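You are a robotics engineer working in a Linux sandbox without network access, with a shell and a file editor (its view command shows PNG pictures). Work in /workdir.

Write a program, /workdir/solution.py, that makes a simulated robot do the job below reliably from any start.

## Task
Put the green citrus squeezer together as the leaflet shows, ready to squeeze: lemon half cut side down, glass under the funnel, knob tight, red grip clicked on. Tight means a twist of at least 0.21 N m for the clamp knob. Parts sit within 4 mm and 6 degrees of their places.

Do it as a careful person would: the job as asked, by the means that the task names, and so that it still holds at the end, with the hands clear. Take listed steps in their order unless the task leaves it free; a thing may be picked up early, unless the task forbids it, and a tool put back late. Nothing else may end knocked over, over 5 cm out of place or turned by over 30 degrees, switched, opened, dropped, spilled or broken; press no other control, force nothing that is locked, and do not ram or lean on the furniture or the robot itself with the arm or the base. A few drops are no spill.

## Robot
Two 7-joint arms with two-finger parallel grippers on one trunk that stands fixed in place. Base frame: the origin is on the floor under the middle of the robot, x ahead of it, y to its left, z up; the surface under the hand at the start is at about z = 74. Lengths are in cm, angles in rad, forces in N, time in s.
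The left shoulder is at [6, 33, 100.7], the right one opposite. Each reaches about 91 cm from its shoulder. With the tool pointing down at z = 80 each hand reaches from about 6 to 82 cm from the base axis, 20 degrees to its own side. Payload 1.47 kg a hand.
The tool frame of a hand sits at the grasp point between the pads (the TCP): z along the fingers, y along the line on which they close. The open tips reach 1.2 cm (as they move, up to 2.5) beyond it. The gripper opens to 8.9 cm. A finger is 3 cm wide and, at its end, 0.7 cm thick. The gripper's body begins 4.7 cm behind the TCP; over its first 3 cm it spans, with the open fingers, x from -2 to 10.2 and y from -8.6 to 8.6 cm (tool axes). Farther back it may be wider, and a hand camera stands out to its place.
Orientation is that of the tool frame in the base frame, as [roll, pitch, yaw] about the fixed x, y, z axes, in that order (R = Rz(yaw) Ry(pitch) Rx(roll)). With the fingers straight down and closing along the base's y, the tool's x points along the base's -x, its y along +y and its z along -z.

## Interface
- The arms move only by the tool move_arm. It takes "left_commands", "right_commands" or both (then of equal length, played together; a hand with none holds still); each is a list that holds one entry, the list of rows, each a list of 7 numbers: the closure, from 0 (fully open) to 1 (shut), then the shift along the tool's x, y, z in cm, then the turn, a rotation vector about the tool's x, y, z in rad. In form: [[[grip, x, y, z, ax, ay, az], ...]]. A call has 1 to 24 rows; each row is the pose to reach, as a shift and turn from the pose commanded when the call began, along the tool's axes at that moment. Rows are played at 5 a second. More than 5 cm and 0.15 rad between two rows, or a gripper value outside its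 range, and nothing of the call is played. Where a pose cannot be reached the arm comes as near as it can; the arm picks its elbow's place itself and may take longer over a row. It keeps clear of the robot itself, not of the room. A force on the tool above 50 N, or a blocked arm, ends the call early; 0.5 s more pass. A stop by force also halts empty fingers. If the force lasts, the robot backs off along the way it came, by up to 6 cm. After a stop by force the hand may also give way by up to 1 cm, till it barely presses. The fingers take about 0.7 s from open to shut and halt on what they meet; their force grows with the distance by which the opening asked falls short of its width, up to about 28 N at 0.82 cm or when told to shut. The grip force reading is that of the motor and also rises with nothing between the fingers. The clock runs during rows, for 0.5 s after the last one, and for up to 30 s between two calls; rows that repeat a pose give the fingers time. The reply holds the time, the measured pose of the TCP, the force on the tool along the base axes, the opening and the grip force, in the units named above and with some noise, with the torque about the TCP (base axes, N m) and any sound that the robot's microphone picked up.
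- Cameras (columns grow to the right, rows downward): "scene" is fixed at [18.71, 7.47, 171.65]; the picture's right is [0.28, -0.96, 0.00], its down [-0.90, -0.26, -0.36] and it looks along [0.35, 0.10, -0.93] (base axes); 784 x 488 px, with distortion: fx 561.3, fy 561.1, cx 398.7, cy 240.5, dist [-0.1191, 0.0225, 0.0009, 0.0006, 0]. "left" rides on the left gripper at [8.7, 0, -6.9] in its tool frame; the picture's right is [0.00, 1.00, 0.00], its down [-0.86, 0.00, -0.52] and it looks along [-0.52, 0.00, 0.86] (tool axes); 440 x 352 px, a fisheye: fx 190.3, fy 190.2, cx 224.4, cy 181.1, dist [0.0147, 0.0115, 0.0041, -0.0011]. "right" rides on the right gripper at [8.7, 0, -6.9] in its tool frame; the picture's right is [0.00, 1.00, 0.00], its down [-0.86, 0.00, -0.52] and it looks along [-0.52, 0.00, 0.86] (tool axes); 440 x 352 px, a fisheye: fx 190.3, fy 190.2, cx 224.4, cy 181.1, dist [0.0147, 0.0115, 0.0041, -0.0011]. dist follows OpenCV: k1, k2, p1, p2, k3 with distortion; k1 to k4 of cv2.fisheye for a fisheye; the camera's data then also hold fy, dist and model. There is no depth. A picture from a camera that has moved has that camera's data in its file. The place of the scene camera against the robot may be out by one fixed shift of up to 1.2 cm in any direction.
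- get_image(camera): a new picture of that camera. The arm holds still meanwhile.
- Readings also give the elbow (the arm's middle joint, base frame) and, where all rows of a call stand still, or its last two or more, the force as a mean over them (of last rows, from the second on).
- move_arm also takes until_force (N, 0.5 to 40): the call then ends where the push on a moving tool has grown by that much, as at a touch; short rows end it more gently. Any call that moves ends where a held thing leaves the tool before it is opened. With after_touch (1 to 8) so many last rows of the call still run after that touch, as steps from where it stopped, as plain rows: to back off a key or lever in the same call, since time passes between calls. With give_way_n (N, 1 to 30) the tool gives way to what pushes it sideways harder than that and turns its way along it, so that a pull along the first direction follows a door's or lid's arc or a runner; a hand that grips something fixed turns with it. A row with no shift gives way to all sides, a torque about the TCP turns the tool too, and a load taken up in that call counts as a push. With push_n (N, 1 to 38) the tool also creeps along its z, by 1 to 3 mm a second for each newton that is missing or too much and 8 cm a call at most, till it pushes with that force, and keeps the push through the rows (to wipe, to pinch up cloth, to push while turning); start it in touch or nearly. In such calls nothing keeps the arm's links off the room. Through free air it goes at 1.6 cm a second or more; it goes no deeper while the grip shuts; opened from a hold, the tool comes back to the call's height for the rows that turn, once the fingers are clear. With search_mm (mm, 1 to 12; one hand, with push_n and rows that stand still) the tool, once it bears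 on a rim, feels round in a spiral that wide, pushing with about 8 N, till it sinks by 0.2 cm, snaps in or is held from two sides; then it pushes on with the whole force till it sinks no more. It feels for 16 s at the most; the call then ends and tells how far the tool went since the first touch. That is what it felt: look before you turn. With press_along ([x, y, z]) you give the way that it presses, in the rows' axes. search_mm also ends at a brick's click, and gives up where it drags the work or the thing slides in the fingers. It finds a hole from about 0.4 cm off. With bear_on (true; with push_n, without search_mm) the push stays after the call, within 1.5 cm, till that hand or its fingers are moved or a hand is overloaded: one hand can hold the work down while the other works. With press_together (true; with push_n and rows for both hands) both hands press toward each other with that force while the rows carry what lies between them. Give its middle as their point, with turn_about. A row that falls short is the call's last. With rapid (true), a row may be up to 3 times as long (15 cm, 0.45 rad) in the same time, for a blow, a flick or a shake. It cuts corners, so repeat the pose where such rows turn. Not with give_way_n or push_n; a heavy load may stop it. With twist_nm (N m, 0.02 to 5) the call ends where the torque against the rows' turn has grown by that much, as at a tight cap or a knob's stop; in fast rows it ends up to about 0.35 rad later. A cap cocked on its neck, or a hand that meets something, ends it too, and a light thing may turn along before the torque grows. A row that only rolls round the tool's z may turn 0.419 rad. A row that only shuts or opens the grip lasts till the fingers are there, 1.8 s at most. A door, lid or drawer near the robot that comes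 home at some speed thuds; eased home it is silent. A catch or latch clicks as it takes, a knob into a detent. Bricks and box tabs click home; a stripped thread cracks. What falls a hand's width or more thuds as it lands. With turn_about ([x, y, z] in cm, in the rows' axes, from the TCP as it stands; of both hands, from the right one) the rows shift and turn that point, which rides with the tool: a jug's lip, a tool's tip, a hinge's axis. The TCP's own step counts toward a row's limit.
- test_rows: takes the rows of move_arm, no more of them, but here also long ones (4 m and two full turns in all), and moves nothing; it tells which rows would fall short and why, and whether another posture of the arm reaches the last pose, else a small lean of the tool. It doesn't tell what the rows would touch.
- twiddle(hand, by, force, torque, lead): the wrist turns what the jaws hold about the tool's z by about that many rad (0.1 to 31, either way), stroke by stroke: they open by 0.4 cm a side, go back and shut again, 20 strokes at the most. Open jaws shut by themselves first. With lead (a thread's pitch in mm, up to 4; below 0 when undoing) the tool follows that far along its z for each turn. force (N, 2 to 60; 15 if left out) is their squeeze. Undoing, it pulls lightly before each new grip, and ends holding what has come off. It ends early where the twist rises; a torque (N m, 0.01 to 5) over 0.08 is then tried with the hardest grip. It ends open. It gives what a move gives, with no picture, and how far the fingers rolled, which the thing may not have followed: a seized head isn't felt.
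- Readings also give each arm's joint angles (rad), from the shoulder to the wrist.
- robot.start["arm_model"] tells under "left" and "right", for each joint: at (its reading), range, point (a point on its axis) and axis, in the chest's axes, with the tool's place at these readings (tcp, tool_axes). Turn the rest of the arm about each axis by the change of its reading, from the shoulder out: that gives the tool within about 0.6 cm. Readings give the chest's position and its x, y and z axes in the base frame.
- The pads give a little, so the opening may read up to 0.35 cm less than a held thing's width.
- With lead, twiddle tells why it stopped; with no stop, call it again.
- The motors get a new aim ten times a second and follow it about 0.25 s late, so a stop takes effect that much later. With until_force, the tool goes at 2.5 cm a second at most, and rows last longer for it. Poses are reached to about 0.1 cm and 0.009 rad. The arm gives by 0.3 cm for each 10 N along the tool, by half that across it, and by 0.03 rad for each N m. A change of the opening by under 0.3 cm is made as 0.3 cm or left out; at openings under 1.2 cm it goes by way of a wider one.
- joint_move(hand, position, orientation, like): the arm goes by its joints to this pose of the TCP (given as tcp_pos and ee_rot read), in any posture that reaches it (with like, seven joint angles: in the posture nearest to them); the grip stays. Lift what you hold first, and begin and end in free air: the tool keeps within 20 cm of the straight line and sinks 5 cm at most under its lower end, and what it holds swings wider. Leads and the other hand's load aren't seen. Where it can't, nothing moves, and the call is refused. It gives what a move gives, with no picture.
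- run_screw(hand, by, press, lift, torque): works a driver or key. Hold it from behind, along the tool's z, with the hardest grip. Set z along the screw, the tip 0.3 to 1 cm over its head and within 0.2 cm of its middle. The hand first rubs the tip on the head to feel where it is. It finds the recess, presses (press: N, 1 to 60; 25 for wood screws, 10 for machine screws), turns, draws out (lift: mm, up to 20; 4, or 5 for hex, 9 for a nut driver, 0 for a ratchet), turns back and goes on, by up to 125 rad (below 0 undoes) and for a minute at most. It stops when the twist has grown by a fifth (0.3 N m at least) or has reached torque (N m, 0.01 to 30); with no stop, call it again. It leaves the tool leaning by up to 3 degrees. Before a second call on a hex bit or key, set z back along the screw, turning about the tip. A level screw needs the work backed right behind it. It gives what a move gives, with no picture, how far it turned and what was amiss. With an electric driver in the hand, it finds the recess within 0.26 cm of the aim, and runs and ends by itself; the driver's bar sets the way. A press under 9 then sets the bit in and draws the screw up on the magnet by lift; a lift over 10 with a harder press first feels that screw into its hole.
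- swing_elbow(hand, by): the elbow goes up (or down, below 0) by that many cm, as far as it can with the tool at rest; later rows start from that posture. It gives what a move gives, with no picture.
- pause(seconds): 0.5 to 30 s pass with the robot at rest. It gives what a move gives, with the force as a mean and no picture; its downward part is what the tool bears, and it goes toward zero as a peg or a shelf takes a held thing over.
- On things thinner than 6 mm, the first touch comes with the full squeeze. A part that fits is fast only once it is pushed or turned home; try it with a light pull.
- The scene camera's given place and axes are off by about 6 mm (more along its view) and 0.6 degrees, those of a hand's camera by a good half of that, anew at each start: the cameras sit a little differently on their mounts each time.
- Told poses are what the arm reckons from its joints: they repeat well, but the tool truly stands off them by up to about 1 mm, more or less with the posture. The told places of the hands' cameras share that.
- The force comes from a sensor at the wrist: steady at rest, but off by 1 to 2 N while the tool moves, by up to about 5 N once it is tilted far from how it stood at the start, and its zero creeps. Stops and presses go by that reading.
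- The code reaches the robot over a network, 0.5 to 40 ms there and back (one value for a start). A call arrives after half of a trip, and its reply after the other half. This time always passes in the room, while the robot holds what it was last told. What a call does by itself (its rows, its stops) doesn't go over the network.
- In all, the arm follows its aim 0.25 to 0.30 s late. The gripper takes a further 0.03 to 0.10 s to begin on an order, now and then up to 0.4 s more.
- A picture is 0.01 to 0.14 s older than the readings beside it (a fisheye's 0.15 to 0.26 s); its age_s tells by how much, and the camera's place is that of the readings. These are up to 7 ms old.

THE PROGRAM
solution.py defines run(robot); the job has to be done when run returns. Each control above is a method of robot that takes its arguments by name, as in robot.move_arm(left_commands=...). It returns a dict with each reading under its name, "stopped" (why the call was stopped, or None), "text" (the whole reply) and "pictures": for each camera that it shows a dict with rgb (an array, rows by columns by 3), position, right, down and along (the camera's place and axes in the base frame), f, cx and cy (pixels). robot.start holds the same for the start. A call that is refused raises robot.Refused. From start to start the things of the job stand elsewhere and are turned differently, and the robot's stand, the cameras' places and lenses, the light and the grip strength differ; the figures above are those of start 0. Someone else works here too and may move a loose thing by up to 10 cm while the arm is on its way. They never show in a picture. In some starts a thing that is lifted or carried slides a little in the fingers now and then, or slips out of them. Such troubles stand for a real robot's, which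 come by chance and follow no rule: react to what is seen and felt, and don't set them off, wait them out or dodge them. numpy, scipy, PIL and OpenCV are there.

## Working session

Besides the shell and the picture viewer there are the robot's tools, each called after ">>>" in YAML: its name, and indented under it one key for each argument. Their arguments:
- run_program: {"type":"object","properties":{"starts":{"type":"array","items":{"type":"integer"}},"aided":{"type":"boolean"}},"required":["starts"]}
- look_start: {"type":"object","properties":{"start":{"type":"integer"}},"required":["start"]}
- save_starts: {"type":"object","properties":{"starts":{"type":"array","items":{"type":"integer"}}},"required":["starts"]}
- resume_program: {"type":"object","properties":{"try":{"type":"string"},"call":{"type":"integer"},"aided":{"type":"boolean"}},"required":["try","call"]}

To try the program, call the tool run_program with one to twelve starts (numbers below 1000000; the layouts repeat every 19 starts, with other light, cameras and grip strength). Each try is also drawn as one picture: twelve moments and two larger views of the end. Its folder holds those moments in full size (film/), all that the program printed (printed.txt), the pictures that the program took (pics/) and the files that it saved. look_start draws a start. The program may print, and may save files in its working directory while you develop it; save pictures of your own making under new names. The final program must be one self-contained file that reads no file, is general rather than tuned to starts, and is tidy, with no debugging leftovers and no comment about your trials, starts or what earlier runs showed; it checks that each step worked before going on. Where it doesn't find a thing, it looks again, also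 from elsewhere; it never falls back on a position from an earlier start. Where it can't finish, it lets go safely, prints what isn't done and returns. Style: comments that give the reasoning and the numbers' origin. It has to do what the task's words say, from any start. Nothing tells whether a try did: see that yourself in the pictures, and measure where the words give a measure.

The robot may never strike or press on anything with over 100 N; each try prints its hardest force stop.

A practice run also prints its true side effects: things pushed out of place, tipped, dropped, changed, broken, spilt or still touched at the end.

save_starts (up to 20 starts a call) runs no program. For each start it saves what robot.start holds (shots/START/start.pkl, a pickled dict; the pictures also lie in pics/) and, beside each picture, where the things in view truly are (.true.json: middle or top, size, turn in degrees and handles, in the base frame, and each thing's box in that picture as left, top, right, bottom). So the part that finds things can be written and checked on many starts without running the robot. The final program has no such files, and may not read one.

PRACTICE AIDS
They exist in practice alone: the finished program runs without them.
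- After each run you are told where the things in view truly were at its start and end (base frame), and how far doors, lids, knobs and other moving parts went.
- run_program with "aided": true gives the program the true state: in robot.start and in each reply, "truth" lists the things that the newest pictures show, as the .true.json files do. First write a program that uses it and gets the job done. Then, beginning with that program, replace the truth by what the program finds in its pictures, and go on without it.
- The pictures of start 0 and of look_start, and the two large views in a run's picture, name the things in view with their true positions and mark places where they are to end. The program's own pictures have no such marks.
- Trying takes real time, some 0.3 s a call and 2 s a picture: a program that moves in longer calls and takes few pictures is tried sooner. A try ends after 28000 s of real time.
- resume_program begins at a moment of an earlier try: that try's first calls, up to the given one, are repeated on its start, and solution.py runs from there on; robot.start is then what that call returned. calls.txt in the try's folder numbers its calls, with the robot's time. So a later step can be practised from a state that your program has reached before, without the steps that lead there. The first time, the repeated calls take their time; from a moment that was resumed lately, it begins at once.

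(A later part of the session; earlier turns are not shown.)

```bash
cd /workdir && sed -n 1,330p src/90_job.py
```

```text
# ---------------------------------------------------------------- the job

PITCH = 0.125  # of the stud's thread
ENOUGH, TIGHT = 0.27, 0.33  # N m: the task's 0.21 plus the thread's own friction, and that plus the sensor's noise
KNOB_OPENING = 4.3  # half a cm clear of its corners
CUPS = ("dish", "glass", "funnel", "strainer", "lemon")  # these sit loosely, and can be taken out again
PRESSES = pinches(0, GRIP_LENGTH, (0, 40, 55, 70))  # shut fingers on the top of the red grip
Way = namedtuple("Way", "cost hand grasp turn wider")  # turn leaves the part as it is; wider adds to the opening


class Slipped(Moved):
    """A part has left the fingers."""


class Job(Watcher):
    def __init__(self, robot):
        super().__init__(robot)
        self.grasp = self.first_seen = None  # how the carried part is held, and how its hand's camera saw that
        self.wary = self.strained = 0  # how many more small steps the knob gets, and how many it has resisted
        self.tight = False
        self.reseated, self.unconfirmed = [], []

    # ---- taking a part

    def seat_costs(self, step, hand, holds, gap):
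        room = self.room(hand, step.part, parked=True)
        stops = [step.stops(turn, hold) for hold in holds for turn in step.turns]
        costs = ease(self.arms[hand], self.rest[hand], stops, room, gap + 1).reshape(len(holds), -1)
        if step.part.kind == "knob":  # the hand should go 240 degrees round it before a joint nears its end
            costs += [0.5 * np.maximum(16 - run_lengths(row < 1.2), 0) for row in costs]
        return costs

    def seatable(self, step):
        """For each hand and grasp, the cost of getting the part from there onto its seat."""
        grasps = GRASPS[step.part.kind]
        return {hand: self.seat_costs(step, hand, [g.at for g in grasps], grasps[0].width).min(1).clip(max=DETOUR)
                for hand in HANDS}

    def ways_to_take(self, part, at, costs):
        """The ways to take the part at this pose, the easiest first; costs are those of going on to its seat."""
        ways, turns = [], pick_turns(part.kind, at)
        cupped = part.kind == "lemon" and at[2, 3] > TABLE + 8  # its low grasps would then shut on the strainer
        for hand in HANDS:
            room = self.room(hand, part, parked=True)
            for grasp, cost in zip(GRASPS[part.kind], costs[hand]):
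                if grasp.up @ at[2, :3] > 0.9 and cupped == (grasp in OVER_RIM):
                    stops = [pick_stops(at @ turn @ grasp.at) for turn, _ in turns]
                    total = ease(self.arms[hand], self.rest[hand], stops, room, grasp.opening)
                    total += cost + grasp.cost + np.array([wider for _, wider in turns])
                    ways += [Way(total[i], hand, grasp, *turns[i]) for i in cheapest(total, 2)]
        return sorted(ways, key=lambda way: way.cost)

    def fetch(self, step, attempt):
        """Take the part so that it can go onto its seat; where no grasp does for both, put it down better first.

        So that a failure isn't just repeated, every third attempt goes to the other hand, and later ones skip ways.
        """
        part, costs, skip = step.part, self.seatable(step), attempt // 3 * 2
        for _ in range(4):
            ways = self.ways_to_take(part, part.pose, costs)
            direct = [way for way in ways if way.cost < DETOUR]
            direct.sort(key=lambda way: attempt % 3 == 2 and way.hand == ways[0].hand)
            if self.pick(part, (direct[skip:] + direct[:skip])[:8] + ways[len(direct):][:8]).cost < DETOUR:
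                return
            self.set_down(part, costs)
        raise NoWay(f"the {part.kind} can't be taken so that it goes onto its seat")

    def reach_for(self, part, ways):
        """Bring a hand over the part by the first of the ways that has a path; returns that way."""
        for way in ways:
            goal = part.pose @ way.turn @ way.grasp.at
            opening = way.grasp.opening + way.wider
            self.park(other(way.hand))
            try:
                self.travel(way.hand, [backed(goal, HOVER)], lambda hover: straight(hover, goal), opening)
                return way
            except NoWay:
                continue
        raise NoWay(f"no hand gets at the {part.kind}")

    def check_part(self, part, picture):
        """Measure the part once more from just above it: someone may have moved it meanwhile."""
        kept = part.pose
        if part.kind == "rod":
            view = TopView(picture)
            poses = [spun("rod", kept, a) for a in np.arange(-4, 5) * 0.025]
            score, part.pose = max((likeness("rod", at, [view], 1) for at in poses), key=lambda r: r[0])
        else:
            score = measure(on_table(part, 0.3, 0.05), [picture], self.things)
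        self.note("hover", part.kind, score, (inv(kept) @ part.pose))
        if score < 0.4 * CLEARNESS[part.kind]:
            part.pose = kept
            raise Moved([part])
        if part.kind in ("grip", *FLOORS) and part.middle[2] < TABLE + 1.6 and face(part, [picture], self.things):
            raise Stuck(f"the {part.kind} lies the other way round")

    def pick(self, part, ways):
        """Take the part off its rest; returns the way that was used."""
        try:
            way = _, hand, grasp, turn, _ = self.reach_for(part, ways)
        except NoWay:
            raise Blocked(self.crowd(part)) from None
        picture, hover = self.snap(hand), self.tool(hand)
        self.check_part(part, picture)
        self.check_loose(picture, part)
        goal = part.pose @ turn @ grasp.at
        self.line(hand, backed(goal, HOVER - 1))
        if self.feel(hand, goal[:3, 3] - self.tool(hand)[:3, 3], force=6) > 0.4:
            self.line(hand, hover, 1.2)
            raise Blocked(self.crowd(part))
        self.line(hand, goal)
        if not self.close_on(hand, part, grasp):
            gap = self.gap(hand)
            self.jaws(hand, grasp.opening)
            self.line(hand, hover, 1.2)
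            self.wrong_width(part, gap)
        # The jaws have centred the part between them; across that it stayed where it was measured.
        lift = 6 if part.middle[2] > TABLE + 8 else 4  # the funnel's spout has to clear the bracket
        held = inv(self.tool(hand)) @ part.pose @ turn
        part.pose, part.carrier, self.grasp = shifted(held, -(held @ grasp.at)[1, 3] * EY), hand, grasp
        self.stand_still(hand)
        self.first_seen = self.seen_in_hand(part, part.pose, self.snap(hand), (0.1, 0.05, 0.1, 0.01, 0.02, 0.01))
        self.carry(hand, lift * EZ)
        self.check_hold(part, self.snap(hand))
        return way

    def close_on(self, hand, part, grasp):
        """Shut the jaws on the part; returns whether they then hold something of its width."""
        if part.kind == "lemon":
            self.close_gently(hand, grasp.width)
        else:
            self.jaws(hand, 0)
        self.note("closed", part.kind, self.gap(hand), self.reading(hand, "gripper_force"))
        tolerance = 0.17 if part.kind == "dish" else 0.3  # the strainer is 0.3 cm wider
        return abs(self.gap(hand) - grasp.width) < tolerance and self.reading(hand, "gripper_force") > 2

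    def close_gently(self, hand, width):
        """Close on the lemon by the jaws' least step, each worth 7 N: it is soft, and a full grip may shoot it out."""
        for step in range(5):
            self.jaws(hand, width + 0.29 - 0.32 * step)
            self.stand_still(hand)
            if self.reading(hand, "gripper_force") > 8:
                break

    def wrong_width(self, part, gap):
        """The jaws tell what pictures may confuse: the rod's two ends, and dish from strainer."""
        twin = next((t for t in self.things if t.kind == "strainer" and t not in self.fitted), None)
        if part.kind == "rod" and 1.3 < gap < 1.9:
            part.pose = spun("rod", part.pose, np.pi)
        elif part.kind == "dish" and twin and abs(gap - GRASPS["strainer"][0].width) < 0.12:
            part.pose, twin.pose = twin.pose, part.pose
        else:
            raise Moved([part])
        raise Stuck(f"the {part.kind} isn't as it looked")

    # ---- holding it

    def seen_in_hand(self, part, near, picture, doubt):
        """The part as the hand's own camera sees it; the doubt's z is down the pads and its y is their axis."""
        ghost, up = Thing(part.kind, near, part.carrier), picture.tools[part.carrier][2]
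        pivot = pose((0, 0, 1.5), EY * np.arctan2(-up[0], -up[2]))
        measure(Unknown(ghost, doubt, pivot), [picture], [t for t in self.things if t is not part])
        return ghost

    def check_hold(self, part, picture):
        """Follow a part that has slid or swung between the pads.

        One camera misjudges a part a little, but always alike, so only the change since it was taken counts;
        and only where the old outline has lost its edges, as a slide of 2 mm makes it.
        """
        seen = self.seen_in_hand(part, self.first_seen.pose, picture, (0.03, 0.01, 0.35, 0.003, 0.06, 0.003))
        others = [t for t in self.things if t is not part]
        before, now = (np.prod(support(ghost, [picture], others)) for ghost in (self.first_seen, seen))
        self.note("hold", before, now, seen.pose @ inv(self.first_seen.pose), seen.middle - self.first_seen.middle)
        if before < 0.6 * now:
            self.note("SLID")
            part.pose, self.first_seen = seen.pose @ inv(self.first_seen.pose) @ part.pose, seen

    def play(self, hand, poses, opening=None, **options):
        """Every move also checks that the hand still has its part."""
        stopped, part = super().play(hand, poses, opening, **options), self.load(hand)
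        if part and (self.gap(hand) < self.grasp.width - 0.55 or self.reading(hand, "gripper_force") < 0.5):
            self.let_go(hand)
            raise Slipped([part])
        return stopped

    def carry(self, hand, way):
        self.line(hand, shifted(self.tool(hand), way), 1.2, rest=2)

    def let_go(self, hand):
        part = self.load(hand)
        part.pose, part.carrier = self.tool(hand) @ part.pose, None
        self.jaws(hand, self.grasp.width + 1.2)

    def back_off(self, hand):
        self.line(hand, backed(self.tool(hand), RETREAT), 1.2, rest=2)

    def free_places(self, part):
        """Places on the table with room for the part and the fingers, those in easy reach and close by first."""
        radius, here = part.shape.ball[1], self.tool(part.carrier)[:3, 3]
        points = GRID[::8, ::8][grown(self.top, -radius - 1)[::8, ::8]]
        skin = np.vstack([apply(t.pose, t.shape.skin)[:, :2] for t in self.things if t is not part])
        clear = np.minimum(cKDTree(skin).query(points[:, :2])[0] - radius, 7)
        cost = 0.1 * np.linalg.norm(points - here, axis=1) + 0.2 * np.abs(points[:, 0] - 52) - clear
        places = []
        for i in np.argsort(cost):
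            if clear[i] > 2 and len(places) < 8 and all(np.linalg.norm(points[i] - p) > 5 for p in places):
                places.append(points[i])
        return places

    def places_to_put(self, part, costs):
        """Costs, tool poses and the part's poses afterwards; the costs include taking it again, if those are given."""
        hand, places, found = part.carrier, self.free_places(part), []
        room = self.room(hand, parked=True)
        for put, lies in puttings(part.kind):
            centred = pose(-apply(lies, part.shape.ball[0]) * (1, 1, 0))
            frames = [yawed(k * np.pi / 6, place) @ centred for place in places for k in range(12)]
            tools = [frame @ put @ inv(part.pose) for frame in frames]
            cost = ease(self.arms[hand], self.rest[hand], list(map(pick_stops, tools)), room, self.grasp.opening)
            cost += 0.02 * np.arange(len(frames)) + 3 * (put - lies)[2, 3]
            for i in cheapest(cost, 30):
                ways = self.ways_to_take(part, frames[i] @ lies, costs) if costs else []
                again = ways[0].cost if ways else 3 * DETOUR * bool(costs)
                found.append((cost[i] + again, tools[i], frames[i] @ lies))
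                if sum(total < DETOUR for total, _, _ in found) > 2:
                    return found
        return found

    def set_down(self, part, costs=None):
        """Put the carried part on the table: where it is easiest to take for its seat, if those costs are given."""
        hand, places = part.carrier, sorted(self.places_to_put(part, costs), key=lambda place: place[0])[:4]
        goals = [shifted(tool, 2.5 * EZ) for _, tool, _ in places]
        goal = self.travel(hand, goals, lambda over: in_and_out(over, -2.5 * EZ))
        self.feel(hand, -4.5 * EZ, 1.7)
        self.let_go(hand)
        self.back_off(hand)
        part.pose = next(lies for over, (_, _, lies) in zip(goals, places) if over is goal)

    # ---- fitting it

    def insert(self, step):
        """Carry the part over its seat, look at both, and feel it down; returns how it is turned on the seat."""
        part, hand = step.part, step.part.carrier
        cost = self.seat_costs(step, hand, [inv(part.pose)], self.grasp.width)[0]
        turns = [step.turns[i] for i in cheapest(cost, 3)]
        goals = [step.tool_at(step.lead + 1.5, turn, inv(part.pose)) for turn in turns]
        down = (step.short + 0.3 - step.lead - 1.5) * step.seat[:3, 2]
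        goal = self.travel(hand, goals, lambda over: in_and_out(over, down))
        turn = next(turn for turn, over in zip(turns, goals) if over is goal)
        picture = self.snap(hand)
        self.check_hold(part, picture)
        self.check_stand(picture)
        self.settle(hand, step.tool_at(step.lead + 0.6, turn, inv(part.pose)))
        if not (self.ease_in if part.kind in ("dish", "strainer") else self.lower)(step, hand):
            self.carry(hand, (step.lead + 1.5 - self.height(step)) * step.seat[:3, 2])
            raise Stuck(f"the {part.kind} doesn't go home")
        return turn

    def height(self, step):
        """How far the carried part is above its seat."""
        return (inv(step.seat) @ self.tool(step.part.carrier) @ step.part.pose)[2, 3]

    def lower(self, step, hand):
        """Feel the part down to its seat; where it bears on a rim or binds before that, feel round and push."""
        axis, past = step.seat[:3, 2], 0.0 if step.part.kind == "lemon" else 0.45
        for attempt in range(6):
            before = self.height(step)
            if attempt:
                self.jolted = True
                along = -self.tool(hand)[:3, :3].T @ axis
                self.play(hand, [self.tool(hand)], push_n=6, search_mm=4, press_along=along.tolist())
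                self.note("searched", inv(step.seat) @ self.tool(hand) @ step.part.pose, self.reply["text"][:0])
            if self.height(step) > step.short + 0.3:
                self.feel(hand, (step.short - past - self.height(step)) * axis, past + 0.3)
            self.note("lowered", self.height(step), self.reading(hand, "contact_force"))
            if self.height(step) < step.short + 0.35 or (attempt > 1 and self.height(step) > before - 0.5):
                break
        return self.height(step) < step.short + 0.35

    def torque(self, hand, about):
        """The torque on the tool about a point, in N m."""
        lever = (self.tool(hand)[:3, 3] - about) / 100
        return self.reading(hand, "moment") + np.cross(lever, self.reading(hand, "contact_force"))

    def ease_in(self, step, hand):
        """Dish and strainer have 1 to 2 mm of play, and swing between the pads when one side bears on the seat's rim.

        So they go down by about 1 mm at a time, and where they bear, the torque tells which way to shift them.
        """
        self.stand_still(hand)
        foot, axis = step.seat[:3, 3] + step.lead * EZ, step.seat[:3, 2]
        idle, unloaded = self.torque(hand, foot), self.reading(hand, "contact_force")[2]
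        way = (step.lead - self.height(step)) * axis
        for _ in range(24):
            self.line(hand, shifted(self.tool(hand), way), rest=2)
            bears = self.reading(hand, "contact_force")[2] - unloaded > 1.0
            self.note("eased", inv(step.seat) @ self.tool(hand) @ step.part.pose, self.reading(hand, "contact_force")[2] - unloaded, self.torque(hand, foot) - idle)
            if self.height(step) < (0.25 if bears else 0.05):
                return True
            way = 0.05 * axis - 0.1 * unit(np.cross(EZ, self.torque(hand, foot) - idle)) if bears else -0.13 * axis
        return False

    # ---- the knob

    def twist(self, hand):
        """The torque against tightening, about the stud."""
        return self.torque(hand, self.stand.pose[:3, 3])[2]

    def arc(self, hand, middle, angle):
        """Poses that take the tool round the upright through middle; above 0 is clockwise, down the thread."""
        count, tool = max(1, int(np.ceil(abs(angle) / 0.135))), self.tool(hand)
        return [shifted(turned_about(tool, middle, -EZ * a), -EZ * PITCH * max(a, 0) / (2 * np.pi))
                for a in np.arange(1, count + 1) * angle / count]

    def free_arc(self, hand, knob, middle, direction):
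        """How far the tool can go round that way before a joint ends or the hand meets the head."""
        arc = self.arc(hand, middle, direction * 4.05)
        arm, room, Q, free = self.arms[hand], self.room(hand, knob), self.joints(hand)[None], 0.0
        for at in arc:
            Q, error = arm.track(Q, at[None], 4)
            if error[0] > 0.08 or arm.room(Q)[0] < 0.1 or room.clearance(*arm.balls(Q, KNOB_OPENING))[0] < 0.05:
                break
            free += 4.05 / len(arc)
        return free

    def stroke(self, hand, knob):
        """Take the knob and turn it as far as the wrist goes; returns the angle, and whether the knob seems tight.
```

```bash
cd /workdir && sed -n 330,600p src/90_job.py
```

```text
        The hand bears down with 3 to 6 N, which starts the thread and keeps the stand from rocking and turning along.
        The stop by twist overshoots and turns back, so it only serves to tell that the knob has come down: from there
        it goes by 0.08 rad (0.07 N m) at a time, and the twist is read at rest.
        """
        idle, unloaded, middle = self.twist(hand), self.reading(hand, "contact_force")[2], knob.pose[:3, 3]
        self.jaws(hand, 0)
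        start, room, turned = self.tool(hand), self.free_arc(hand, knob, middle, 1), 0.0
        for _ in range(80):
            if room - turned < 0.1:
                break
            light = self.reading(hand, "contact_force")[2] - unloaded < 4 and self.tool(hand)[2, 3] > start[2, 3] - 0.2
            angle = 0.08 if self.wary else room - turned
            rows = [shifted(at, -0.1 * light * EZ) for at in self.arc(hand, middle, angle)]
            if self.wary:
                self.play(hand, rows)
            elif self.play(hand, rows, twist_nm=0.12):
                self.wary = 8
            self.stand_still(hand)
            turned, twist = wrap(-yaw_of(self.tool(hand) @ inv(start)) - room / 2) + room / 2, self.twist(hand) - idle
            self.wary, self.strained = 8 if twist > 0.1 else max(self.wary - 1, 0), self.strained + (twist > ENOUGH)
            self.note("   twist", turned, twist, self.gap(hand), self.wary, self.reading(hand, "contact_force"))
            if twist > TIGHT or (twist > ENOUGH and self.strained > 4):
                return turned, True
        return turned, False

    def swing_back(self, hand, knob):
        """Take the open jaws back by whole flats, and centre them on the knob as the views from both ends show it.

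        The stand creeps by a mm or so with each stroke; a hand that kept its old circle would rock it ever more.
        """
        pictures = [self.snap(hand)]
        back = np.floor(self.free_arc(hand, knob, knob.pose[:3, 3], -1) / (np.pi / 4)) * np.pi / 4
        if back:
            rows = self.arc(hand, knob.pose[:3, 3], -back)
            self.play(hand, rows + rows[-1:] * 2)
            pictures.append(self.snap(hand))
        seen = Thing("knob", yawed(yaw_of(self.tool(hand) @ inv(self.grasp.at)), knob.pose[:3, 3]))
        doubt = Unknown(seen, (0.15, 0.15, 0.07, 0, 0, 0.08))
        score = measure(doubt, pictures, [t for t in self.things if t is not knob])
        self.note("knob", back, score, doubt.x[[0, 1, 2, 5]], seen.pose[2, 3] - TABLE - SHOULDER, self.reading(hand, "contact_force"), self.true(seen))
        if score < 0.3:
            raise Moved([self.stand])
        self.move_stand(shifted(self.stand.pose, doubt.x[:3] * (1, 1, 0)))
        knob.pose, self.jolted = seen.pose, True
        self.line(hand, knob.pose @ self.grasp.at, rest=2)

    def screw(self, hand, knob):
        """Turn the knob down in strokes; the stud has about six turns of thread, so ten are too many."""
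        self.wary = self.strained = turned = 0
        self.stand_still(hand)
        while turned < 63 and not self.tight:
            self.swing_back(hand, knob)
            angle, tight = self.stroke(hand, knob)
            twist, turned = self.twist(hand), turned + (angle if angle > 0.3 else 10)  # it mustn't go on for ever
            self.jaws(hand, KNOB_OPENING)
            self.stand_still(hand)
            lowest = self.stand.pose[2, 3] + SHOULDER - 0.05
            knob.pose[2, 3] = max(knob.pose[2, 3] - PITCH * angle / (2 * np.pi), lowest)
            self.note("   opened", turned, twist - self.twist(hand))
            # It is the knob that resists if the twist goes with the grip, and it is tight only when it is down.
            down = knob.pose[2, 3] < TABLE + SHOULDER + 0.35
            self.tight = tight and down and twist - self.twist(hand) > ENOUGH - 0.03

    def tighten(self, attempt):
        """The first attempt finds the fingers still round the knob."""
        knob = self.fitted[-1]
        hand = min(HANDS, key=lambda h: np.linalg.norm(self.tool(h)[:3, 3] - knob.middle))
        if attempt:
            self.search_stand()
            costs = self.seatable(Step(knob, self.stand, pose(SHOULDER * EZ)))
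            _, hand, self.grasp, turn, _ = self.reach_for(knob, self.ways_to_take(knob, knob.pose, costs)[:8])
            self.feel(hand, (knob.pose @ turn @ self.grasp.at)[:3, 3] - self.tool(hand)[:3, 3])
        try:
            self.screw(hand, knob)
        finally:
            self.jaws(hand, KNOB_OPENING)
            self.back_off(hand)
        if not self.tight:
            raise Stuck("the knob doesn't get tight")

    # ---- the red grip

    def click(self, grip):
        """Press the red grip home with the shut fingers, 2 mm (under 7 N) at a time, until it is heard to snap."""
        axis = grip.pose[:3, 2]
        for hand in sorted(HANDS, key=lambda h: np.linalg.norm(self.tool(h)[:3, 3] - grip.middle)):
            poses = [shifted(grip.pose @ turn @ press.at, 2 * axis) for press in PRESSES for turn in ROUND]
            cost = ease(self.arms[hand], self.rest[hand], [[at, shifted(at, -2.5 * axis)] for at in poses],
                        self.room(hand, grip, parked=True), 0)
            cost += 0.5 * np.array([np.linalg.norm(rotvec((inv(self.tool(hand)) @ at)[:3, :3])) for at in poses])
            goals = [poses[i] for i in cheapest(cost, 4)]
            if goals:
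                break
        self.park(other(hand))
        self.travel(hand, goals, opening=0)
        idle = self.reading(hand, "contact_force")
        self.feel(hand, -3.5 * axis, force=3)
        for _ in range(30):
            push = (self.reading(hand, "contact_force") - idle) @ axis
            self.note("press", push, inv(grip.pose) @ self.tool(hand), self.sounds)
            if self.clicked or push > 42:
                break
            self.line(hand, shifted(self.tool(hand), -0.2 * axis), rest=1)
        self.line(hand, shifted(self.tool(hand), 3 * axis), 1)
        if not self.clicked:
            raise Stuck("the grip hasn't clicked")

    @property
    def clicked(self):
        return any("snap" in sound or "click" in sound for sound in self.sounds)

    # ---- checking it

    def seen_on_seat(self, part, pictures):
        """The fitted part as the pictures have it, their support for that, and its shift and lean from its place."""
        seen, sunk = Thing(part.kind, part.pose), part.kind in ("dish", "funnel", "strainer")
        lean = 0.07 if sunk else 0.01  # only these can jam askew
        doubt = Unknown(seen, (0.25, 0.25, 0.12, lean, lean, 0.04))
        score = measure(doubt, pictures, [t for t in self.things if t is not part])
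        strict = 1.4 if part.kind in ("glass", "lemon") else 1.0  # these have 5 mm of play, and nothing centres them
        shift, lean = np.linalg.norm(doubt.x[:3] * (strict, strict, 1)), angle_between(seen.pose[:3, 2], EZ) * sunk
        self.note("seated", len(pictures), score, doubt.x[:3], np.degrees(lean))
        return seen, score, shift, lean

    def check_seated(self, part, pictures):
        """Look at the part on its seat: in the pictures at hand, and from two sides more where they leave a doubt."""
        _, score, shift, lean = self.seen_on_seat(part, pictures)
        if score > 0.42 and shift < 0.3 and lean < 0.075 and part.kind not in ("strainer", "lemon"):
            return
        seen, score, shift, lean = self.seen_on_seat(part, pictures + self.inspect(part))
        if score < 0.4 * CLEARNESS[part.kind]:
            self.fitted.remove(part)
            if self.search([part]) or not pictures:
                raise Stuck(f"the {part.kind} has fallen off")
            self.fitted.append(part)  # it is nowhere else, and the hand felt it go home
            self.things.append(part)
        elif part.kind not in CUPS or (shift < 0.36 and lean < 0.09):
            return  # the limits are 4 mm and 6 degrees; the bracket itself droops by 2
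        elif self.reseated.count(part) < 2:
            self.fitted.remove(part)
            self.reseated.append(part)
            part.pose = seen.pose
            raise Stuck(f"the {part.kind} sits askew")
        self.unconfirmed.append(part.kind)

    def measure_host(self, host):
        """Funnel, head and rod have play in their seats: measure them as they have come to sit."""
        sigma = dict(funnel=(0.15, 0.15, 0.1, 0.025, 0.025, 0), head=(0.1, 0.1, 0.05, 0.01, 0.01, 0.06),
                     rod=(0.1, 0.1, 0.1, 0.04, 0.04, 0.3))[host.kind]
        seen, pictures = Thing(host.kind, host.pose), self.inspect(host)
        score = measure(Unknown(seen, sigma, host.pose.copy()), pictures, [t for t in self.things if t is not host])
        self.note("host", host.kind, len(pictures), score, inv(host.pose) @ seen.pose)
        if pictures and score < 0.3:
            self.search_stand()
        elif pictures:
            host.pose = seen.pose

    # ---- step by step

    def next_step(self):
        """The leaflet's next step, with the part of its kind that is in hand or else nearest to the stand."""
        kind, host, place = STEPS[len(self.fitted)]
        if not any(t.kind == kind for t in self.loose):
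            if self.vain_searches > 3 or not self.search([Thing(kind, self.stand.pose)]):
                raise Stuck(f"the {kind} is nowhere to be seen")
        part = min((t for t in self.loose if t.kind == kind),
                   key=lambda t: (t.carrier is None, np.linalg.norm(t.middle - self.stand.middle)))
        return Step(part, next(t for t in [self.stand] + self.fitted if t.kind == host), place)

    def mount(self, step, attempt):
        part = step.part
        if self.jolted:
            self.search_stand()
        if part.carrier is None:
            if step.host is not self.stand:
                self.measure_host(step.host)
            self.fetch(step, attempt)
        hand, self.sounds = part.carrier, []
        turn = self.insert(step)
        self.let_go(hand)
        self.fitted.append(part)
        if part.kind != "knob":
            part.pose = step.seat @ turn
            self.back_off(hand)
            self.check_seated(part, [self.snap(hand)])

    def recover(self, trouble):
        """Make the state known again before a step is tried anew."""
        if isinstance(trouble, Slipped) or (isinstance(trouble, Moved) and trouble.things[0] in self.reseated):
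            step = self.next_step()
            if np.linalg.norm((step.part.pose - step.seat)[:2, 3]) < 2 and step.part.kind != "knob":
                step.part.pose = step.seat  # it may well have fallen into place, or never have left it
                self.fitted.append(step.part)
                return self.check_seated(step.part, [])
        if isinstance(trouble, Moved):
            self.search(trouble.things)
            if isinstance(trouble, Blocked):
                self.see_clutter([*self.closer_views([trouble.things[0].middle], 30), *self.overviews()])
        elif not isinstance(trouble, Nudged):
            for part in [t for t in self.loose if t.carrier]:
                self.set_down(part, self.seatable(self.next_step()))

    def insist(self, action, attempts=8):
        """Try an action, given the attempt's number, until it works."""
        trouble = None
        for attempt in range(attempts):
            try:
                if trouble:
                    self.recover(trouble)
                return action(attempt)
            except Stuck as error:
                trouble = error
                self.note("TROUBLE", str(error), self.reply["stopped"], self.sounds)
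        raise trouble

    def advance(self):
        done = len(self.fitted)
        self.insist(lambda attempt: len(self.fitted) > done or self.mount(self.next_step(), attempt))
        if self.fitted[-1].kind == "knob":
            self.insist(self.tighten, 3)
        elif self.fitted[-1].kind == "grip":
            self.insist(lambda _: self.clicked or self.click(self.fitted[-1]), 3)

    def assemble(self):
        self.survey()
        while len(self.fitted) < len(STEPS):
            self.advance()

    def withdraw(self):
        """Put down what a hand still holds, and take both hands away."""
        for hand in sorted(HANDS, key=lambda h: self.tool(h)[2, 3]):
            try:
                if self.load(hand):
                    self.set_down(self.load(hand))
                self.park(hand)
            except Stuck:
                if self.load(hand):
                    self.feel(hand, (TABLE - self.tool(hand)[2, 3]) * EZ)
                    self.let_go(hand)
                self.rise()

    def undone(self):
        left = [f"{kind} not fitted" for kind, _, _ in STEPS[len(self.fitted):]]
        left += ["knob not tight"] * (not self.tight) + ["grip not clicked on"] * (len(left) > 0 or not self.clicked)
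        return left + [f"{kind} not seen to sit right" for kind in self.unconfirmed]


def run(robot):
    job = Job(robot)
    for stage in (job.assemble, job.withdraw):
        try:
            stage()
        except Exception as trouble:  # whatever went wrong, the hands still have to let go and leave
            print(f"Stopped: {trouble}.")
    print("Not done: " + ", ".join(job.undone()) if job.undone() else "The squeezer is ready.")
```

```bash
cd /workdir && cat src/30_parts.py src/55_grasps.py
```

```text
# ---------------------------------------------------------------- the kit
# Sizes were measured on the parts with the hand cameras. Each part's frame has
# its origin at the bottom of its mating axis and z the way it points when
# fitted. The stand's frame is at the foot of the column, x toward the dish.

CUP_AXIS = 6.25  # from the column to the axis that dish, glass, funnel and lemon share
SHOULDER = 22.2  # where the square column ends and the threaded stud begins
STUD_TOP = 23.8
SOCKET = pose((3.86, 3.0, 7.31), EY * np.radians(-20))  # mouth of the lever socket, in the head's frame
ROD_STUB, ROD_COLLAR, ROD_LENGTH = 3.15, 4.95, 11.8  # ends of the short stub, the hex collar and the shaft
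GRIP_LENGTH = 5.8
ROD_DEPTH = 2.1  # how far the rod goes into its socket
GRIP_DEPTH = 2.55  # how far the red grip goes over the rod


def base_shape():
    half = [(-2.9, 3.82), (-2.23, 4.99), (-1.21, 5.6), (8.91, 6.32), (10.52, 5.74), (11.64, 4.73), (12.37, 3.28)]
    plate = [(x, -y) for x, y in half] + half[::-1]
    s = Shape(0.3).block(plate, 0.3, 1.33, weight=0).loop(plate, 1.33).loop(plate, 0.3)
    return s.circle(2.07, 1.41, 0.5).circle(1.46, 4.72, 0.5).lathe([(2.05, 1.35), (1.42, 4.75)])


def stand_shape():
    s = base_shape()
    s.block(square(0.74), 4.7, SHOULDER - 0.2, weight=0).loop(square(0.76), SHOULDER - 0.18, trim=0.1)
    for corner in square(0.72):
        s.line((*corner, 5.5), (*corner, SHOULDER - 0.3))
    s.lathe([(0.38, SHOULDER), (0.38, STUD_TOP - 0.06)]).circle(0.37, STUD_TOP - 0.06)
    return s.at(pose((CUP_AXIS, 0, 0))).circle(3.14, 1.41, 0.5)


def dish_shape():
    s = Shape().circle(2.96, 1.3).circle(2.66, 0.28).circle(2.7, 0, 0.3)
    return s.lathe([(2.7, 0), (2.96, 1.3)], capped(frustum_planes(2.64, 0.25, 2.9, 1.3), 0.25, 2), 0.5)


def glass_shape():
    """Its rim's two edges and its thick foot show; its sides hardly do."""
    s = Shape().circle(2.64, 5.65, 0.5).circle(2.31, 5.65, 0.5).circle(1.85, 1.04).circle(2.13, 0.1)
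    return s.lathe([(2.1, 0), (2.15, 0.5)], weight=0).lathe([(2.15, 0.5), (2.64, 5.62)], weight=0.15, opaque=False)


def sleeve_shape():
    s = Shape().circle(1.43, 4.74).circle(1.4, 0.05).circle(1.13, 4.85, 0.3)
    return s.lathe([(1.4, 0), (1.42, 4.76)])


def bracket_shape():
    s = Shape().block(square(1.35), 0, 1.8, prism_planes(square(0.88)), inset=0.06).loop(square(0.88), 1.8, 1.5, 0.15)
    s.block(rectangle(1.35, 2.5, -1, 1), 0, 1.8, weight=0)
    s.at(pose((CUP_AXIS, 0, 0))).circle(3.86, 1.82).circle(3.86, 0, 0.5).circle(3.32, 1.75).circle(3.29, 0, 0.5)
    return s.lathe([(3.86, 0), (3.86, 1.82)], frustum_planes(3.29, 0, 3.34, 1.82))


def funnel_shape():
    s = Shape().circle(3.49, 4.36).circle(2.9, 2.49).circle(1.1, 0.89)
    s.lathe([(1.25, 0), (1.25, 0.8)], frustum_planes(1.2, 0, 1.2, 1), 0)
    s.lathe([(1.25, 0.8), (3.02, 2.2)], frustum_planes(1.1, 0.85, 2.92, 2.35), 0)
    return s.lathe([(3.02, 2.2), (3.5, 4.38)], frustum_planes(2.95, 2.2, 3.2, 4.38), 0.3)


def strainer_shape():
    s = Shape().circle(3.06, 1.58).circle(2.9, 1.68).circle(2.9, 0.27).circle(3.07, 0.04, 0.3)
    return s.lathe([(3.04, 0), (3.08, 1.6)], capped(frustum_planes(2.92, 0.26, 2.9, 1.68), 0.26, 2), 0.5)


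def lemon_shape():
    dome = [(2.46 * np.cos(a) ** 0.91, 2.98 * np.sin(a) ** 0.71) for a in np.linspace(0, 1.5, 24)]
    return Shape(0.1).circle(2.44, 0).lathe(dome)


def head_shape():
    s = Shape().block(square(1.35), 0, 6.0, prism_planes(square(0.87)), inset=0.06).loop(square(0.87), 6.0, 2, 0.15)
    s.block(rectangle(1.35, 3.74, -0.62, 0.62), 2.7, 5.68)
    s.block(rectangle(3.74, 7.6, -1.24, 1.24), 2.4, 5.9, inset=0.08)
    s.at(pose((6.2, 0, 0))).circle(0.595, 8.1).lathe([(0.595, 5.9), (0.595, 8.1)])
    s.circle(2.98, 0).lathe([(2.98, 0), (2.7, 0.8), (2.0, 1.6), (1.0, 2.1)], weight=0)
    s.at(pose((5.01, 0, 4.08), EX * -np.pi / 2)).circle(1.17, 4.06).lathe([(1.17, 1.3), (1.17, 4.06)])
    s.at(SOCKET).circle(0.9, 0).circle(0.52, -0.08, 2)
    return s.lathe([(0.9, -2.2), (0.9, 0)], frustum_planes(0.55, -2, 0.55, 0))


def knob_shape():
    return Shape(0.15).block(polygon(1.6, 8, np.pi / 8), 0.06, 1.9, trim=0.1)


def rod_shape():
    s = Shape().circle(0.49, 0, 2).lathe([(0.49, 0), (0.49, ROD_STUB)])
    s.block(polygon(0.86, 6, np.pi / 6), ROD_STUB, ROD_COLLAR, trim=0.05)
    return s.lathe([(0.49, ROD_COLLAR), (0.49, ROD_LENGTH - 0.05)]).circle(0.49, ROD_LENGTH - 0.05, 2)


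def grip_shape():
    s = Shape().circle(1.19, 0.03, 2).circle(1.12, GRIP_LENGTH - 0.03, 2)
    return s.lathe([(1.2, 0), (1.2, GRIP_LENGTH)])


def leaflet_shape():
    """A board on its lower front edge, leaning back along x."""
    s = Shape(0.8, 1.0).at(pose(turn=EY * np.radians(22)))
    corners = [(0, -21, 0), (0, 21, 0), (0, 21, 28.5), (0, -21, 28.5)]
    for a, b in zip(corners, corners[1:] + corners[:1]):
        s.line(a, b)
    s.block(rectangle(0, 0.4, -21, 21), 0, 28.5, weight=0)
    s.skin = s.skin * (1, 1.04, 1.02) - 0.8 * EX  # it is light and less well measured than the parts
    return s


SHAPES = dict(leaflet=leaflet_shape(), stand=stand_shape(), dish=dish_shape(), glass=glass_shape(),
              sleeve=sleeve_shape(), bracket=bracket_shape(), funnel=funnel_shape(), strainer=strainer_shape(),
              lemon=lemon_shape(), head=head_shape(), knob=knob_shape(), rod=rod_shape(), grip=grip_shape())

# The leaflet's steps 2 to 13: each part, what it is lined up with, and its place in that one's frame.
# The heights are the sums of the parts below.
STEPS = [("dish", "stand", pose((CUP_AXIS, 0, 1.4))), ("glass", "stand", pose((CUP_AXIS, 0, 1.65))),
         ("sleeve", "stand", pose((0, 0, 4.8))), ("bracket", "stand", pose((0, 0, 9.6))),
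         ("funnel", "stand", pose((CUP_AXIS, 0, 8.0))), ("strainer", "funnel", pose((0, 0, 3.65))),
         ("lemon", "stand", pose((CUP_AXIS, 0, 11.95))), ("sleeve", "stand", pose((0, 0, 11.4))),
         ("head", "stand", pose((0, 0, 16.2))), ("knob", "stand", pose((0, 0, SHOULDER))),
         ("rod", "head", SOCKET @ pose((0, 0, -ROD_DEPTH))), ("grip", "rod", pose((0, 0, ROD_LENGTH - GRIP_DEPTH)))]

# How a part lies on the table, before its own shift and turn. The rod rests on
# a flat of its collar and on its long end, so its stub points 2 degrees up.
LYING = dict(rod=pose((0, 0, 0.75), EY * np.radians(92)) @ pose((0, 0, -4.0)),
             grip=pose((0, 0, 1.2), EY * np.pi / 2) @ pose((0, 0, -GRIP_LENGTH / 2)))


def tipped(foot, shoulder):
    """How a round part lies that has fallen over onto two of its edges, each given as (radius, z)."""
    at = pose(turn=EY * np.arctan2(shoulder[1] - foot[1], shoulder[0] - foot[0]))
    return shifted(at, -apply(at, (foot[0], 0, foot[1]))[2] * EZ)


def resting(kind, up):
    """How a part lies when that direction of its own frame points up."""
    at = pose(turn=swing(up, EZ))
    return shifted(at, -apply(at, SHAPES[kind].skin)[:, 2].min() * EZ)


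# The faces of the head's hull that its weight stays over: two with its collar up, three on a side, its top, its back.
HEAD_UPS = ((-0.97, 0, -0.26), (-0.79, -0.6, -0.12), (-0.02, 0.96, -0.28), (0.46, -0.89, 0), (0.2, -0.89, 0.41),
            (0.29, 0, -0.96), (1, 0, 0))
LENGTHS = dict(grip=GRIP_LENGTH, knob=1.96, sleeve=4.76, dish=1.3, strainer=1.68)  # of parts with two like ends
FLOORS = dict(dish=2.66, strainer=2.9)  # the radii inside


def end_for_end(kind):
    return pose((0, 0, LENGTHS[kind]), np.pi * EX)


# How parts can come to lie that fall over when they slip from the fingers; the lemon rests on its dome at 149 degrees.
FALLEN = dict(sleeve=[tipped((1.42, 0), (1.42, 4.76))], glass=[tipped((2.13, 0.1), (2.64, 5.62))],
              funnel=[tipped((1.27, 0), (3.0, 2.28)), tipped((3.02, 2.2), (3.5, 4.38)), tipped((3.5, 4.38), (0, 4.38))],
              lemon=[tipped((1.4, 2.64), (0.54, 3.15)), tipped((0.1, 2.98), (0, 2.98))],
              knob=[tipped((1.48, 0), (1.48, 1.9)), tipped((1.48, 1.9), (0, 1.9))],
              dish=[end_for_end("dish")], strainer=[end_for_end("strainer")],
              head=[resting("head", up) for up in HEAD_UPS])


def rests(kind):
    """The ways in which a part may lie, the usual one first."""
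    return [LYING.get(kind, np.eye(4))] + FALLEN.get(kind, [])


# What shows against the table: each part's colour, and its silhouette where that isn't its whole shape.
PAINT = dict(stand="green", glass="clear", sleeve="black", knob="black", lemon="yellow", grip="red")
CLEARNESS = defaultdict(lambda: 1.0, glass=0.65)  # the glass's edges get that share of the others' support
SILHOUETTES = dict(SHAPES, stand=base_shape(), glass=Shape().lathe([(2.1, 0), (2.64, 5.62)]))
ROUND_KINDS = ("dish", "glass", "sleeve", "funnel", "strainer", "lemon")


def on_end(at):
    return abs(at[2, 2]) > 0.9


def spins(kind, at):
    """Whether a turn about the upright leaves the part as it is."""
    return kind in ROUND_KINDS and on_end(at)


class Thing:
    """A shape somewhere: its pose is in the base frame, or in the tool frame of the hand that carries it."""

    def __init__(self, kind, at, carrier=None, shape=None):
        self.kind, self.pose, self.carrier = kind, at, carrier
        self.shape = shape or SHAPES[kind]

    @property
    def middle(self):
        return apply(self.pose, self.shape.ball[0])


# ---------------------------------------------------------------- the gripper
# Sizes from the task's description and from a look with the other hand's camera.

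FULL_GAP = 8.88
FINGER_HALF_WIDTH = 1.55
CAMERA_MOUNT = pose((8.65, 0, -6.94), unit([[0, 1, 0], [-0.856, 0, -0.517], [-0.517, 0, 0.856]]).T)


def tip_reach(gap):
    """How far the tips stand beyond the TCP: they swing on 5.5 cm links, 1.2 cm when open, 2.5 cm at most."""
    return np.sqrt(5.5 ** 2 - (gap / 2 - 0.9) ** 2) - 3.0


def pointing(azimuth, tilt):
    """Tool axes with the fingers down, leaning by tilt toward the azimuth; above 0 the camera is on the low side."""
    return (yawed(azimuth) @ pose(turn=np.diag([-1.0, 1, -1])) @ pose(turn=EY * -tilt))[:3, :3]


@lru_cache(None)
def hand_balls(gap):
    """Rows of x, y, z and radius in the tool frame: exact at the fingers, 3 mm too large elsewhere."""
    g, tip, balls = gap / 2, tip_reach(gap), []
    for s in (-1, 1):
        balls += [(x, s * (g + 0.33), tip - z, 0.33) for x in (-1.25, -0.4, 0.4, 1.25) for z in (0.3, 1.0)]
        balls += [(x, s * (g + 0.7), tip - z, 0.7) for x in (-0.9, 0, 0.9) for z in (2.1, 3.2)]
        balls += [(x, s * (g + 1.0), tip - 4.7, 1.2) for x in (-0.6, 0.6)]
        balls += [(0, s * (3.3 + 0.4 * gap), tip - 6, 1.3), (0, s * (5 + 0.33 * gap), tip - 7.6, 1.3)]
        balls += [(0, s * 2.8, -7.3, 2.8), (0, s * 2.1, -10, 3.5), (0, s * 1.1, -13, 4.1)]
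    balls += [(x, y, -6, 1.4) for x in (-1.2, 1.2) for y in (-4, -2, 0, 2, 4)]
    balls += [(0, 0, z, 4.3) for z in (-17, -21, -26)]
    balls += [(-4.4, y, z, 1.85) for y in (-1.6, 0, 1.6) for z in (-9.2, -11.1)]  # the box opposite the camera
    balls += [(9.2, 0, -8.3, 2.4), (6.8, 0, -10.3, 1.1), (5, 0, -11.6, 1.1)]  # the camera and its stalk
    return np.array(balls)


@lru_cache(None)
def hand_shape(gap):
    """The hand as it hides things, and the fingers' outline against the table as its own camera sees it."""
    g, tip, w, s = gap / 2, tip_reach(gap), FINGER_HALF_WIDTH, Shape(0.15, 2.0)
    for k in (-1, 1):
        s.line((w - 0.11, k * (g + 0.25), tip - 0.1), (w - 0.11, k * (g + 0.55), tip - 0.1), 3)
        s.line((w, k * (g + 0.69), tip - 0.3), (w, k * (g + 0.69), tip - 1.3))
        if gap > 3:
            s.line((1.15, k * g, tip - 0.2), (-1.15, k * g, tip - 0.2))
            s.line((-1.45, k * g, tip - 0.6), (-1.45, k * g, tip - 2.6))
        s.block(rectangle(-w, w, *sorted((k * g, k * (g + 0.66)))), tip - 4, tip, weight=0)
        s.block(rectangle(-1.1, 1.1, *sorted((k * g, k * (g + 1.4)))), tip - 4, tip - 1.4, weight=0)
        s.block(rectangle(-1.6, 1.6, *sorted((k * g, k * (g + 2.0)))), tip - 7, tip - 3.8, weight=0)
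        s.block(rectangle(-1.2, 1.2, *sorted((k * 2.0, k * (6 + 0.3 * gap)))), -9, tip - 5, weight=0)
    s.block(rectangle(-2.6, 2.6, -5.2, 5.2), -15, -4.7, weight=0)
    return s


# ---------------------------------------------------------------- grasps

DETOUR = 50  # what it costs to put a part down and take it anew: more than any way without that


class Grasp:
    """A tool pose in the frame of a part that rests so, its width there, the spare opening, and the grasp's cost."""

    def __init__(self, rest, at, width, spare, cost):
        self.up, self.at, self.width, self.cost = rest[2, :3], inv(rest) @ at, width, cost
        self.opening = min(FULL_GAP, width + spare)


def pinches(width, low, tilts, spare=1.8, azimuths=(0,), cost=0.0, best=0, rest=np.eye(4), along=0.0):
    """Grasps across a part's axis, leaning by each of tilts (degrees), with the lowest finger corner at height low."""
    found = []
    for azimuth, degrees in product(azimuths, tilts):
        tilt = np.radians(degrees)
        R = pointing(azimuth, tilt)
        # A leaning finger is set forward, so that its low corner comes near the part's axis.
        tip = np.r_[apply(rest, along * EZ)[:2], low + FINGER_HALF_WIDTH * abs(np.sin(tilt))]
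        tcp = tip + heading(azimuth) * 0.8 * np.sin(tilt) - R[:, 2] * tip_reach(width)
        found.append(Grasp(rest, pose(tcp, R), width, spare, cost + abs(degrees - best) / 30))
    return found


def rescues(kind, width, along):
    """Grasps that stand a fallen part up again: the nearer they come from its top, the more they can turn it."""
    found = []
    for rest in FALLEN[kind]:
        low = max(0.3, apply(rest, along * EZ)[2] - 1.3)
        found += pinches(width, low, (-60, -50, -36, 0, 26, 38), 1.8, BOTH, rest=rest, along=along)
    for grasp in found:
        grasp.cost = DETOUR + 10 * angle_between(grasp.at[:3, 2], -EZ)
    return found


def collar_rescues():
    """Grasps across and along a fallen head's collar, each as deep as the table and the rest of the head allow.

    From its side no single turn stands it up: a grasp from its back brings the collar up, then one from its top does.
    """
    found, skin, spans = [], cKDTree(SHAPES["head"].skin), ((EY, 2.7), (EZ, 6.0))
    for rest, (axis, width), degrees, sign in product(FALLEN["head"], spans, range(0, 360, 15), (1, -1)):
        along, balls = apply(pose(turn=axis * np.radians(degrees)), EX), hand_balls(width + 1.8)
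        axes = np.c_[np.cross(sign * axis, along), sign * axis, along]
        for depth in (1.1, 0.6, 0.1) if rest[2, :3] @ along < -0.3 else ():
            at = pose(3 * EZ + (depth - tip_reach(width)) * along, axes)
            middles = apply(at, balls[:, :3])
            if (np.minimum(skin.query(middles)[0], apply(rest, middles)[:, 2] - 0.3) > balls[:, 3] + 0.25).all():
                cost = DETOUR + 10 * angle_between(along, -EZ) + 8 * angle_between(along, EX) - 2 * depth
                found.append(Grasp(rest, rest @ at, width, 1.8, cost))
                break
    return found


TILTS = (-60, -48, -36, -30, -24, -18, -12, 0, 8, 16, 24, 28, 32, 36, 40, 50)
EVEN_TILTS = (-54, -45, *range(-36, 37, 6))
BOTH = (0, np.pi)
OVER_RIM = pinches(3.9, 1.55, (0, 6, -6), 2.0)  # for a lemon in the strainer, whose rim is 1.43 cm over its floor
ROD_HOLD = 7.6  # on the long end; a rod that lies the other way round has its collar there
# Parts that go down the column are held so far from the side that the palm passes it:
# at 38 degrees with the camera on the low side, at 58 with the camera on the high side.
# The lemon is taken low and upright, where the pads meet its steepest part.
# The widths are those that the jaws read.
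GRASPS = dict(
    dish=pinches(5.94, 0.52, TILTS, 2.2) + rescues("dish", 5.86, 0.6),
    glass=pinches(5.12, 3.7, TILTS, 2.2) + rescues("glass", 5.15, 3.7),
    sleeve=pinches(2.87, 1.9, (38, 42, 48, 24, 0, -24), best=38) + pinches(2.87, 1.9, (-58, -64), best=-58, cost=0.5)
    + rescues("sleeve", 2.87, 2.6),
    bracket=pinches(2.7, 0.15, (37, 40, 24, 12, 0, -12, -24, -36, -48), azimuths=BOTH, best=37)
    + pinches(2.7, 0.15, (-58,), azimuths=BOTH, best=-58, cost=0.5),
    funnel=pinches(7.02, 3.6, TILTS, 1.8) + rescues("funnel", 7.02, 4.1),
    strainer=pinches(6.23, 0.75, TILTS, 2.0) + rescues("strainer", 6.23, 0.8),
    lemon=pinches(4.76, 0.08, (0,), 2.3) + pinches(4.66, 0.08, (-8, -4, 4, 8), 2.4, cost=1)
    + pinches(4.55, 0.08, [t for t in TILTS if abs(t) > 8], 2.5, cost=2) + OVER_RIM + rescues("lemon", 4.8, 0.2),
    head=pinches(2.7, 3.0, EVEN_TILTS, 1.4, BOTH) + collar_rescues(),
    knob=pinches(3.1, 0.45, (0, 12, 24, 36), 2.0) + pinches(3.1, 0.45, (-12, -24, -36, -48), 2.0, cost=2)
    + rescues("knob", 3.1, 1.0),
    rod=pinches(1.0, 0.12, EVEN_TILTS, 2.2, BOTH, rest=LYING["rod"], along=ROD_HOLD),
    grip=pinches(2.37, 0.3, EVEN_TILTS, 2.0, BOTH, rest=LYING["grip"], along=3.4))


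def rod_skew(angle):
    """The turn of the lying rod about the upright through the place where it is held."""
    lying = LYING["rod"]
    return inv(lying) @ turned_about(lying, apply(lying, (0, 0, ROD_HOLD)), EZ * angle)


ROUND = [yawed(k * np.pi / 12) for k in range(24)]


def pick_turns(kind, at):
    """The turns that leave a part as it was where it lies, each with the wider opening that it needs."""
    if kind == "rod":  # too far off to be taken square, it is taken askew and swings into line as the jaws shut
        return [(rod_skew(a), 4 * abs(a)) for a in (0, -0.4, 0.4, -0.75, 0.75)]
    if on_end(at):
        turns = ROUND if kind in ROUND_KINDS else ROUND[::3] if kind == "knob" else ROUND[:1]
    else:
        turns = ROUND[:1] + [end_for_end("sleeve")] * (kind == "sleeve")
    return [(turn, 0) for turn in turns]


# Flat parts fall onto their bottoms from a lean: the radius there, and angles short of those at which they balance.
LEANS = dict(lemon=(2.44, [52]), dish=(2.7, [66, 72]), strainer=(3.07, [66, 72]))


def puttings(kind):
    """How a part can be put down, the best way first: its pose as it is let go of, and as it then lies.

    Where the fingers stand out beyond the part, it falls the last cm.
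    """
    (usual, *fallen), (radius, leans) = rests(kind), LEANS.get(kind, (0, []))
    leaning = [turned_about(usual, sign * radius * EX, sign * np.radians(lean) * EY)
               for lean, sign in product(leans, (1, -1))]
    ways = [(at, usual) for at in [usual] + leaning] + [(at, at) for at in fallen]
    return [(shifted(put, height * EZ), lies) for put, lies in ways for height in (0.3, 1.2)]


def run_lengths(cycle):
    """For each entry of a closed ring of flags, how many set ones stand in an unbroken row with it."""
    labels = ndimage.label(np.tile(cycle, 3))[0]
    return np.bincount(labels)[labels][len(cycle):-len(cycle)] * cycle


SEAT_TURNS = dict(bracket=ROUND[:1], head=ROUND[:1])

# How far above its seat a part is when it begins to mate, and when the fingers can take it no farther:
# they don't fit into the strainer beside the lemon, and the knob stops on the first thread.
LEAD_IN = dict(dish=0.45, glass=1.3, funnel=3.4, strainer=0.8, lemon=1.5, knob=STUD_TOP - SHOULDER,
               rod=ROD_DEPTH, grip=GRIP_DEPTH)
STOP_SHORT = dict(lemon=1.47, strainer=0.1, knob=0.7, grip=0.2)
HOVER = 6.5  # from this far back the open fingers clear the part that they are to take
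RETREAT = 5.0  # and from this far back one that they have let go of


class Step:
    def __init__(self, part, host, place):
        self.part, self.host, self.place = part, host, place
        self.lead = LEAD_IN.get(part.kind, STUD_TOP - place[2, 3])
        self.short = STOP_SHORT.get(part.kind, 0.0)
        self.turns = SEAT_TURNS.get(part.kind, ROUND)

    @property
    def seat(self):
        return self.host.pose @ self.place

    def tool_at(self, height, turn, hold):
        """The tool's pose with the part this far above its seat; hold is the tool's pose in the part's frame."""
        return self.seat @ turn @ pose((0, 0, height)) @ hold

    def stops(self, turn, hold):
        """Tool poses with the part in, let go of, half-way in and over its seat."""
        inserted = self.tool_at(self.short, turn, hold)
        above = [self.tool_at(f * (self.lead + 1.5), turn, hold) for f in (0.5, 1)]
        return [inserted, backed(inserted, RETREAT)] + above


def backed(T, by):
    return T @ pose((0, 0, -by))


def in_and_out(over, way):
    """The path on which a tool takes a part from over its place along that way, and then retreats."""
    there = shifted(over, way)
    return straight(over, there) + straight(there, backed(there, RETREAT))


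def ease(arm, rest, stops, room, gap):
    """Cost of having the tool at each row's poses in turn: 0 with room to spare, inf where it can't be done."""
    stops = np.array(stops)
    cost = np.full(len(stops), np.inf)
    alive = np.flatnonzero(np.linalg.norm(apply_each(stops[:, 0], (0, 0, -15)) - arm.shoulder, axis=1) < 84)
    if not len(alive):
        return cost
    Q, error = arm.solve(stops[alive, 0], rest)
    total = np.zeros(len(alive))
    for k in range(stops.shape[1]):
        if k:
            Q, error = arm.track(Q, stops[alive, k], 5)
        slack = arm.room(Q)
        keep = (error < 0.08) & (slack > 0.05)
        alive, Q, total, slack = alive[keep], Q[keep], total[keep], slack[keep]
        if not len(alive):
            return cost
        clear = room.clearance(*arm.balls(Q, gap))
        here = 3 * ((1 - np.minimum(slack / 0.6, 1)) ** 2 + (slack < 0.09) + (1 - np.minimum(clear / 1.2, 1)) ** 2)
        total = np.maximum(total, here + 0.04 * ((Q - rest)[:, :6] ** 2).sum(1))
        alive, Q, total = alive[clear > 0.05], Q[clear > 0.05], total[clear > 0.05]
        if not len(alive):
            return cost
    cost[alive] = total
    return cost


def cheapest(costs, count):
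    """The indices of so many of the lowest costs, without those of what can't be done."""
    return [i for i in np.argsort(costs)[:count] if np.isfinite(costs[i])]


def apply_each(poses, point):
    return poses[:, :3, :3] @ np.array(point, float) + poses[:, :3, 3]


def pick_stops(tool):
    return [tool, backed(tool, HOVER), shifted(tool, 4 * EZ)]
```

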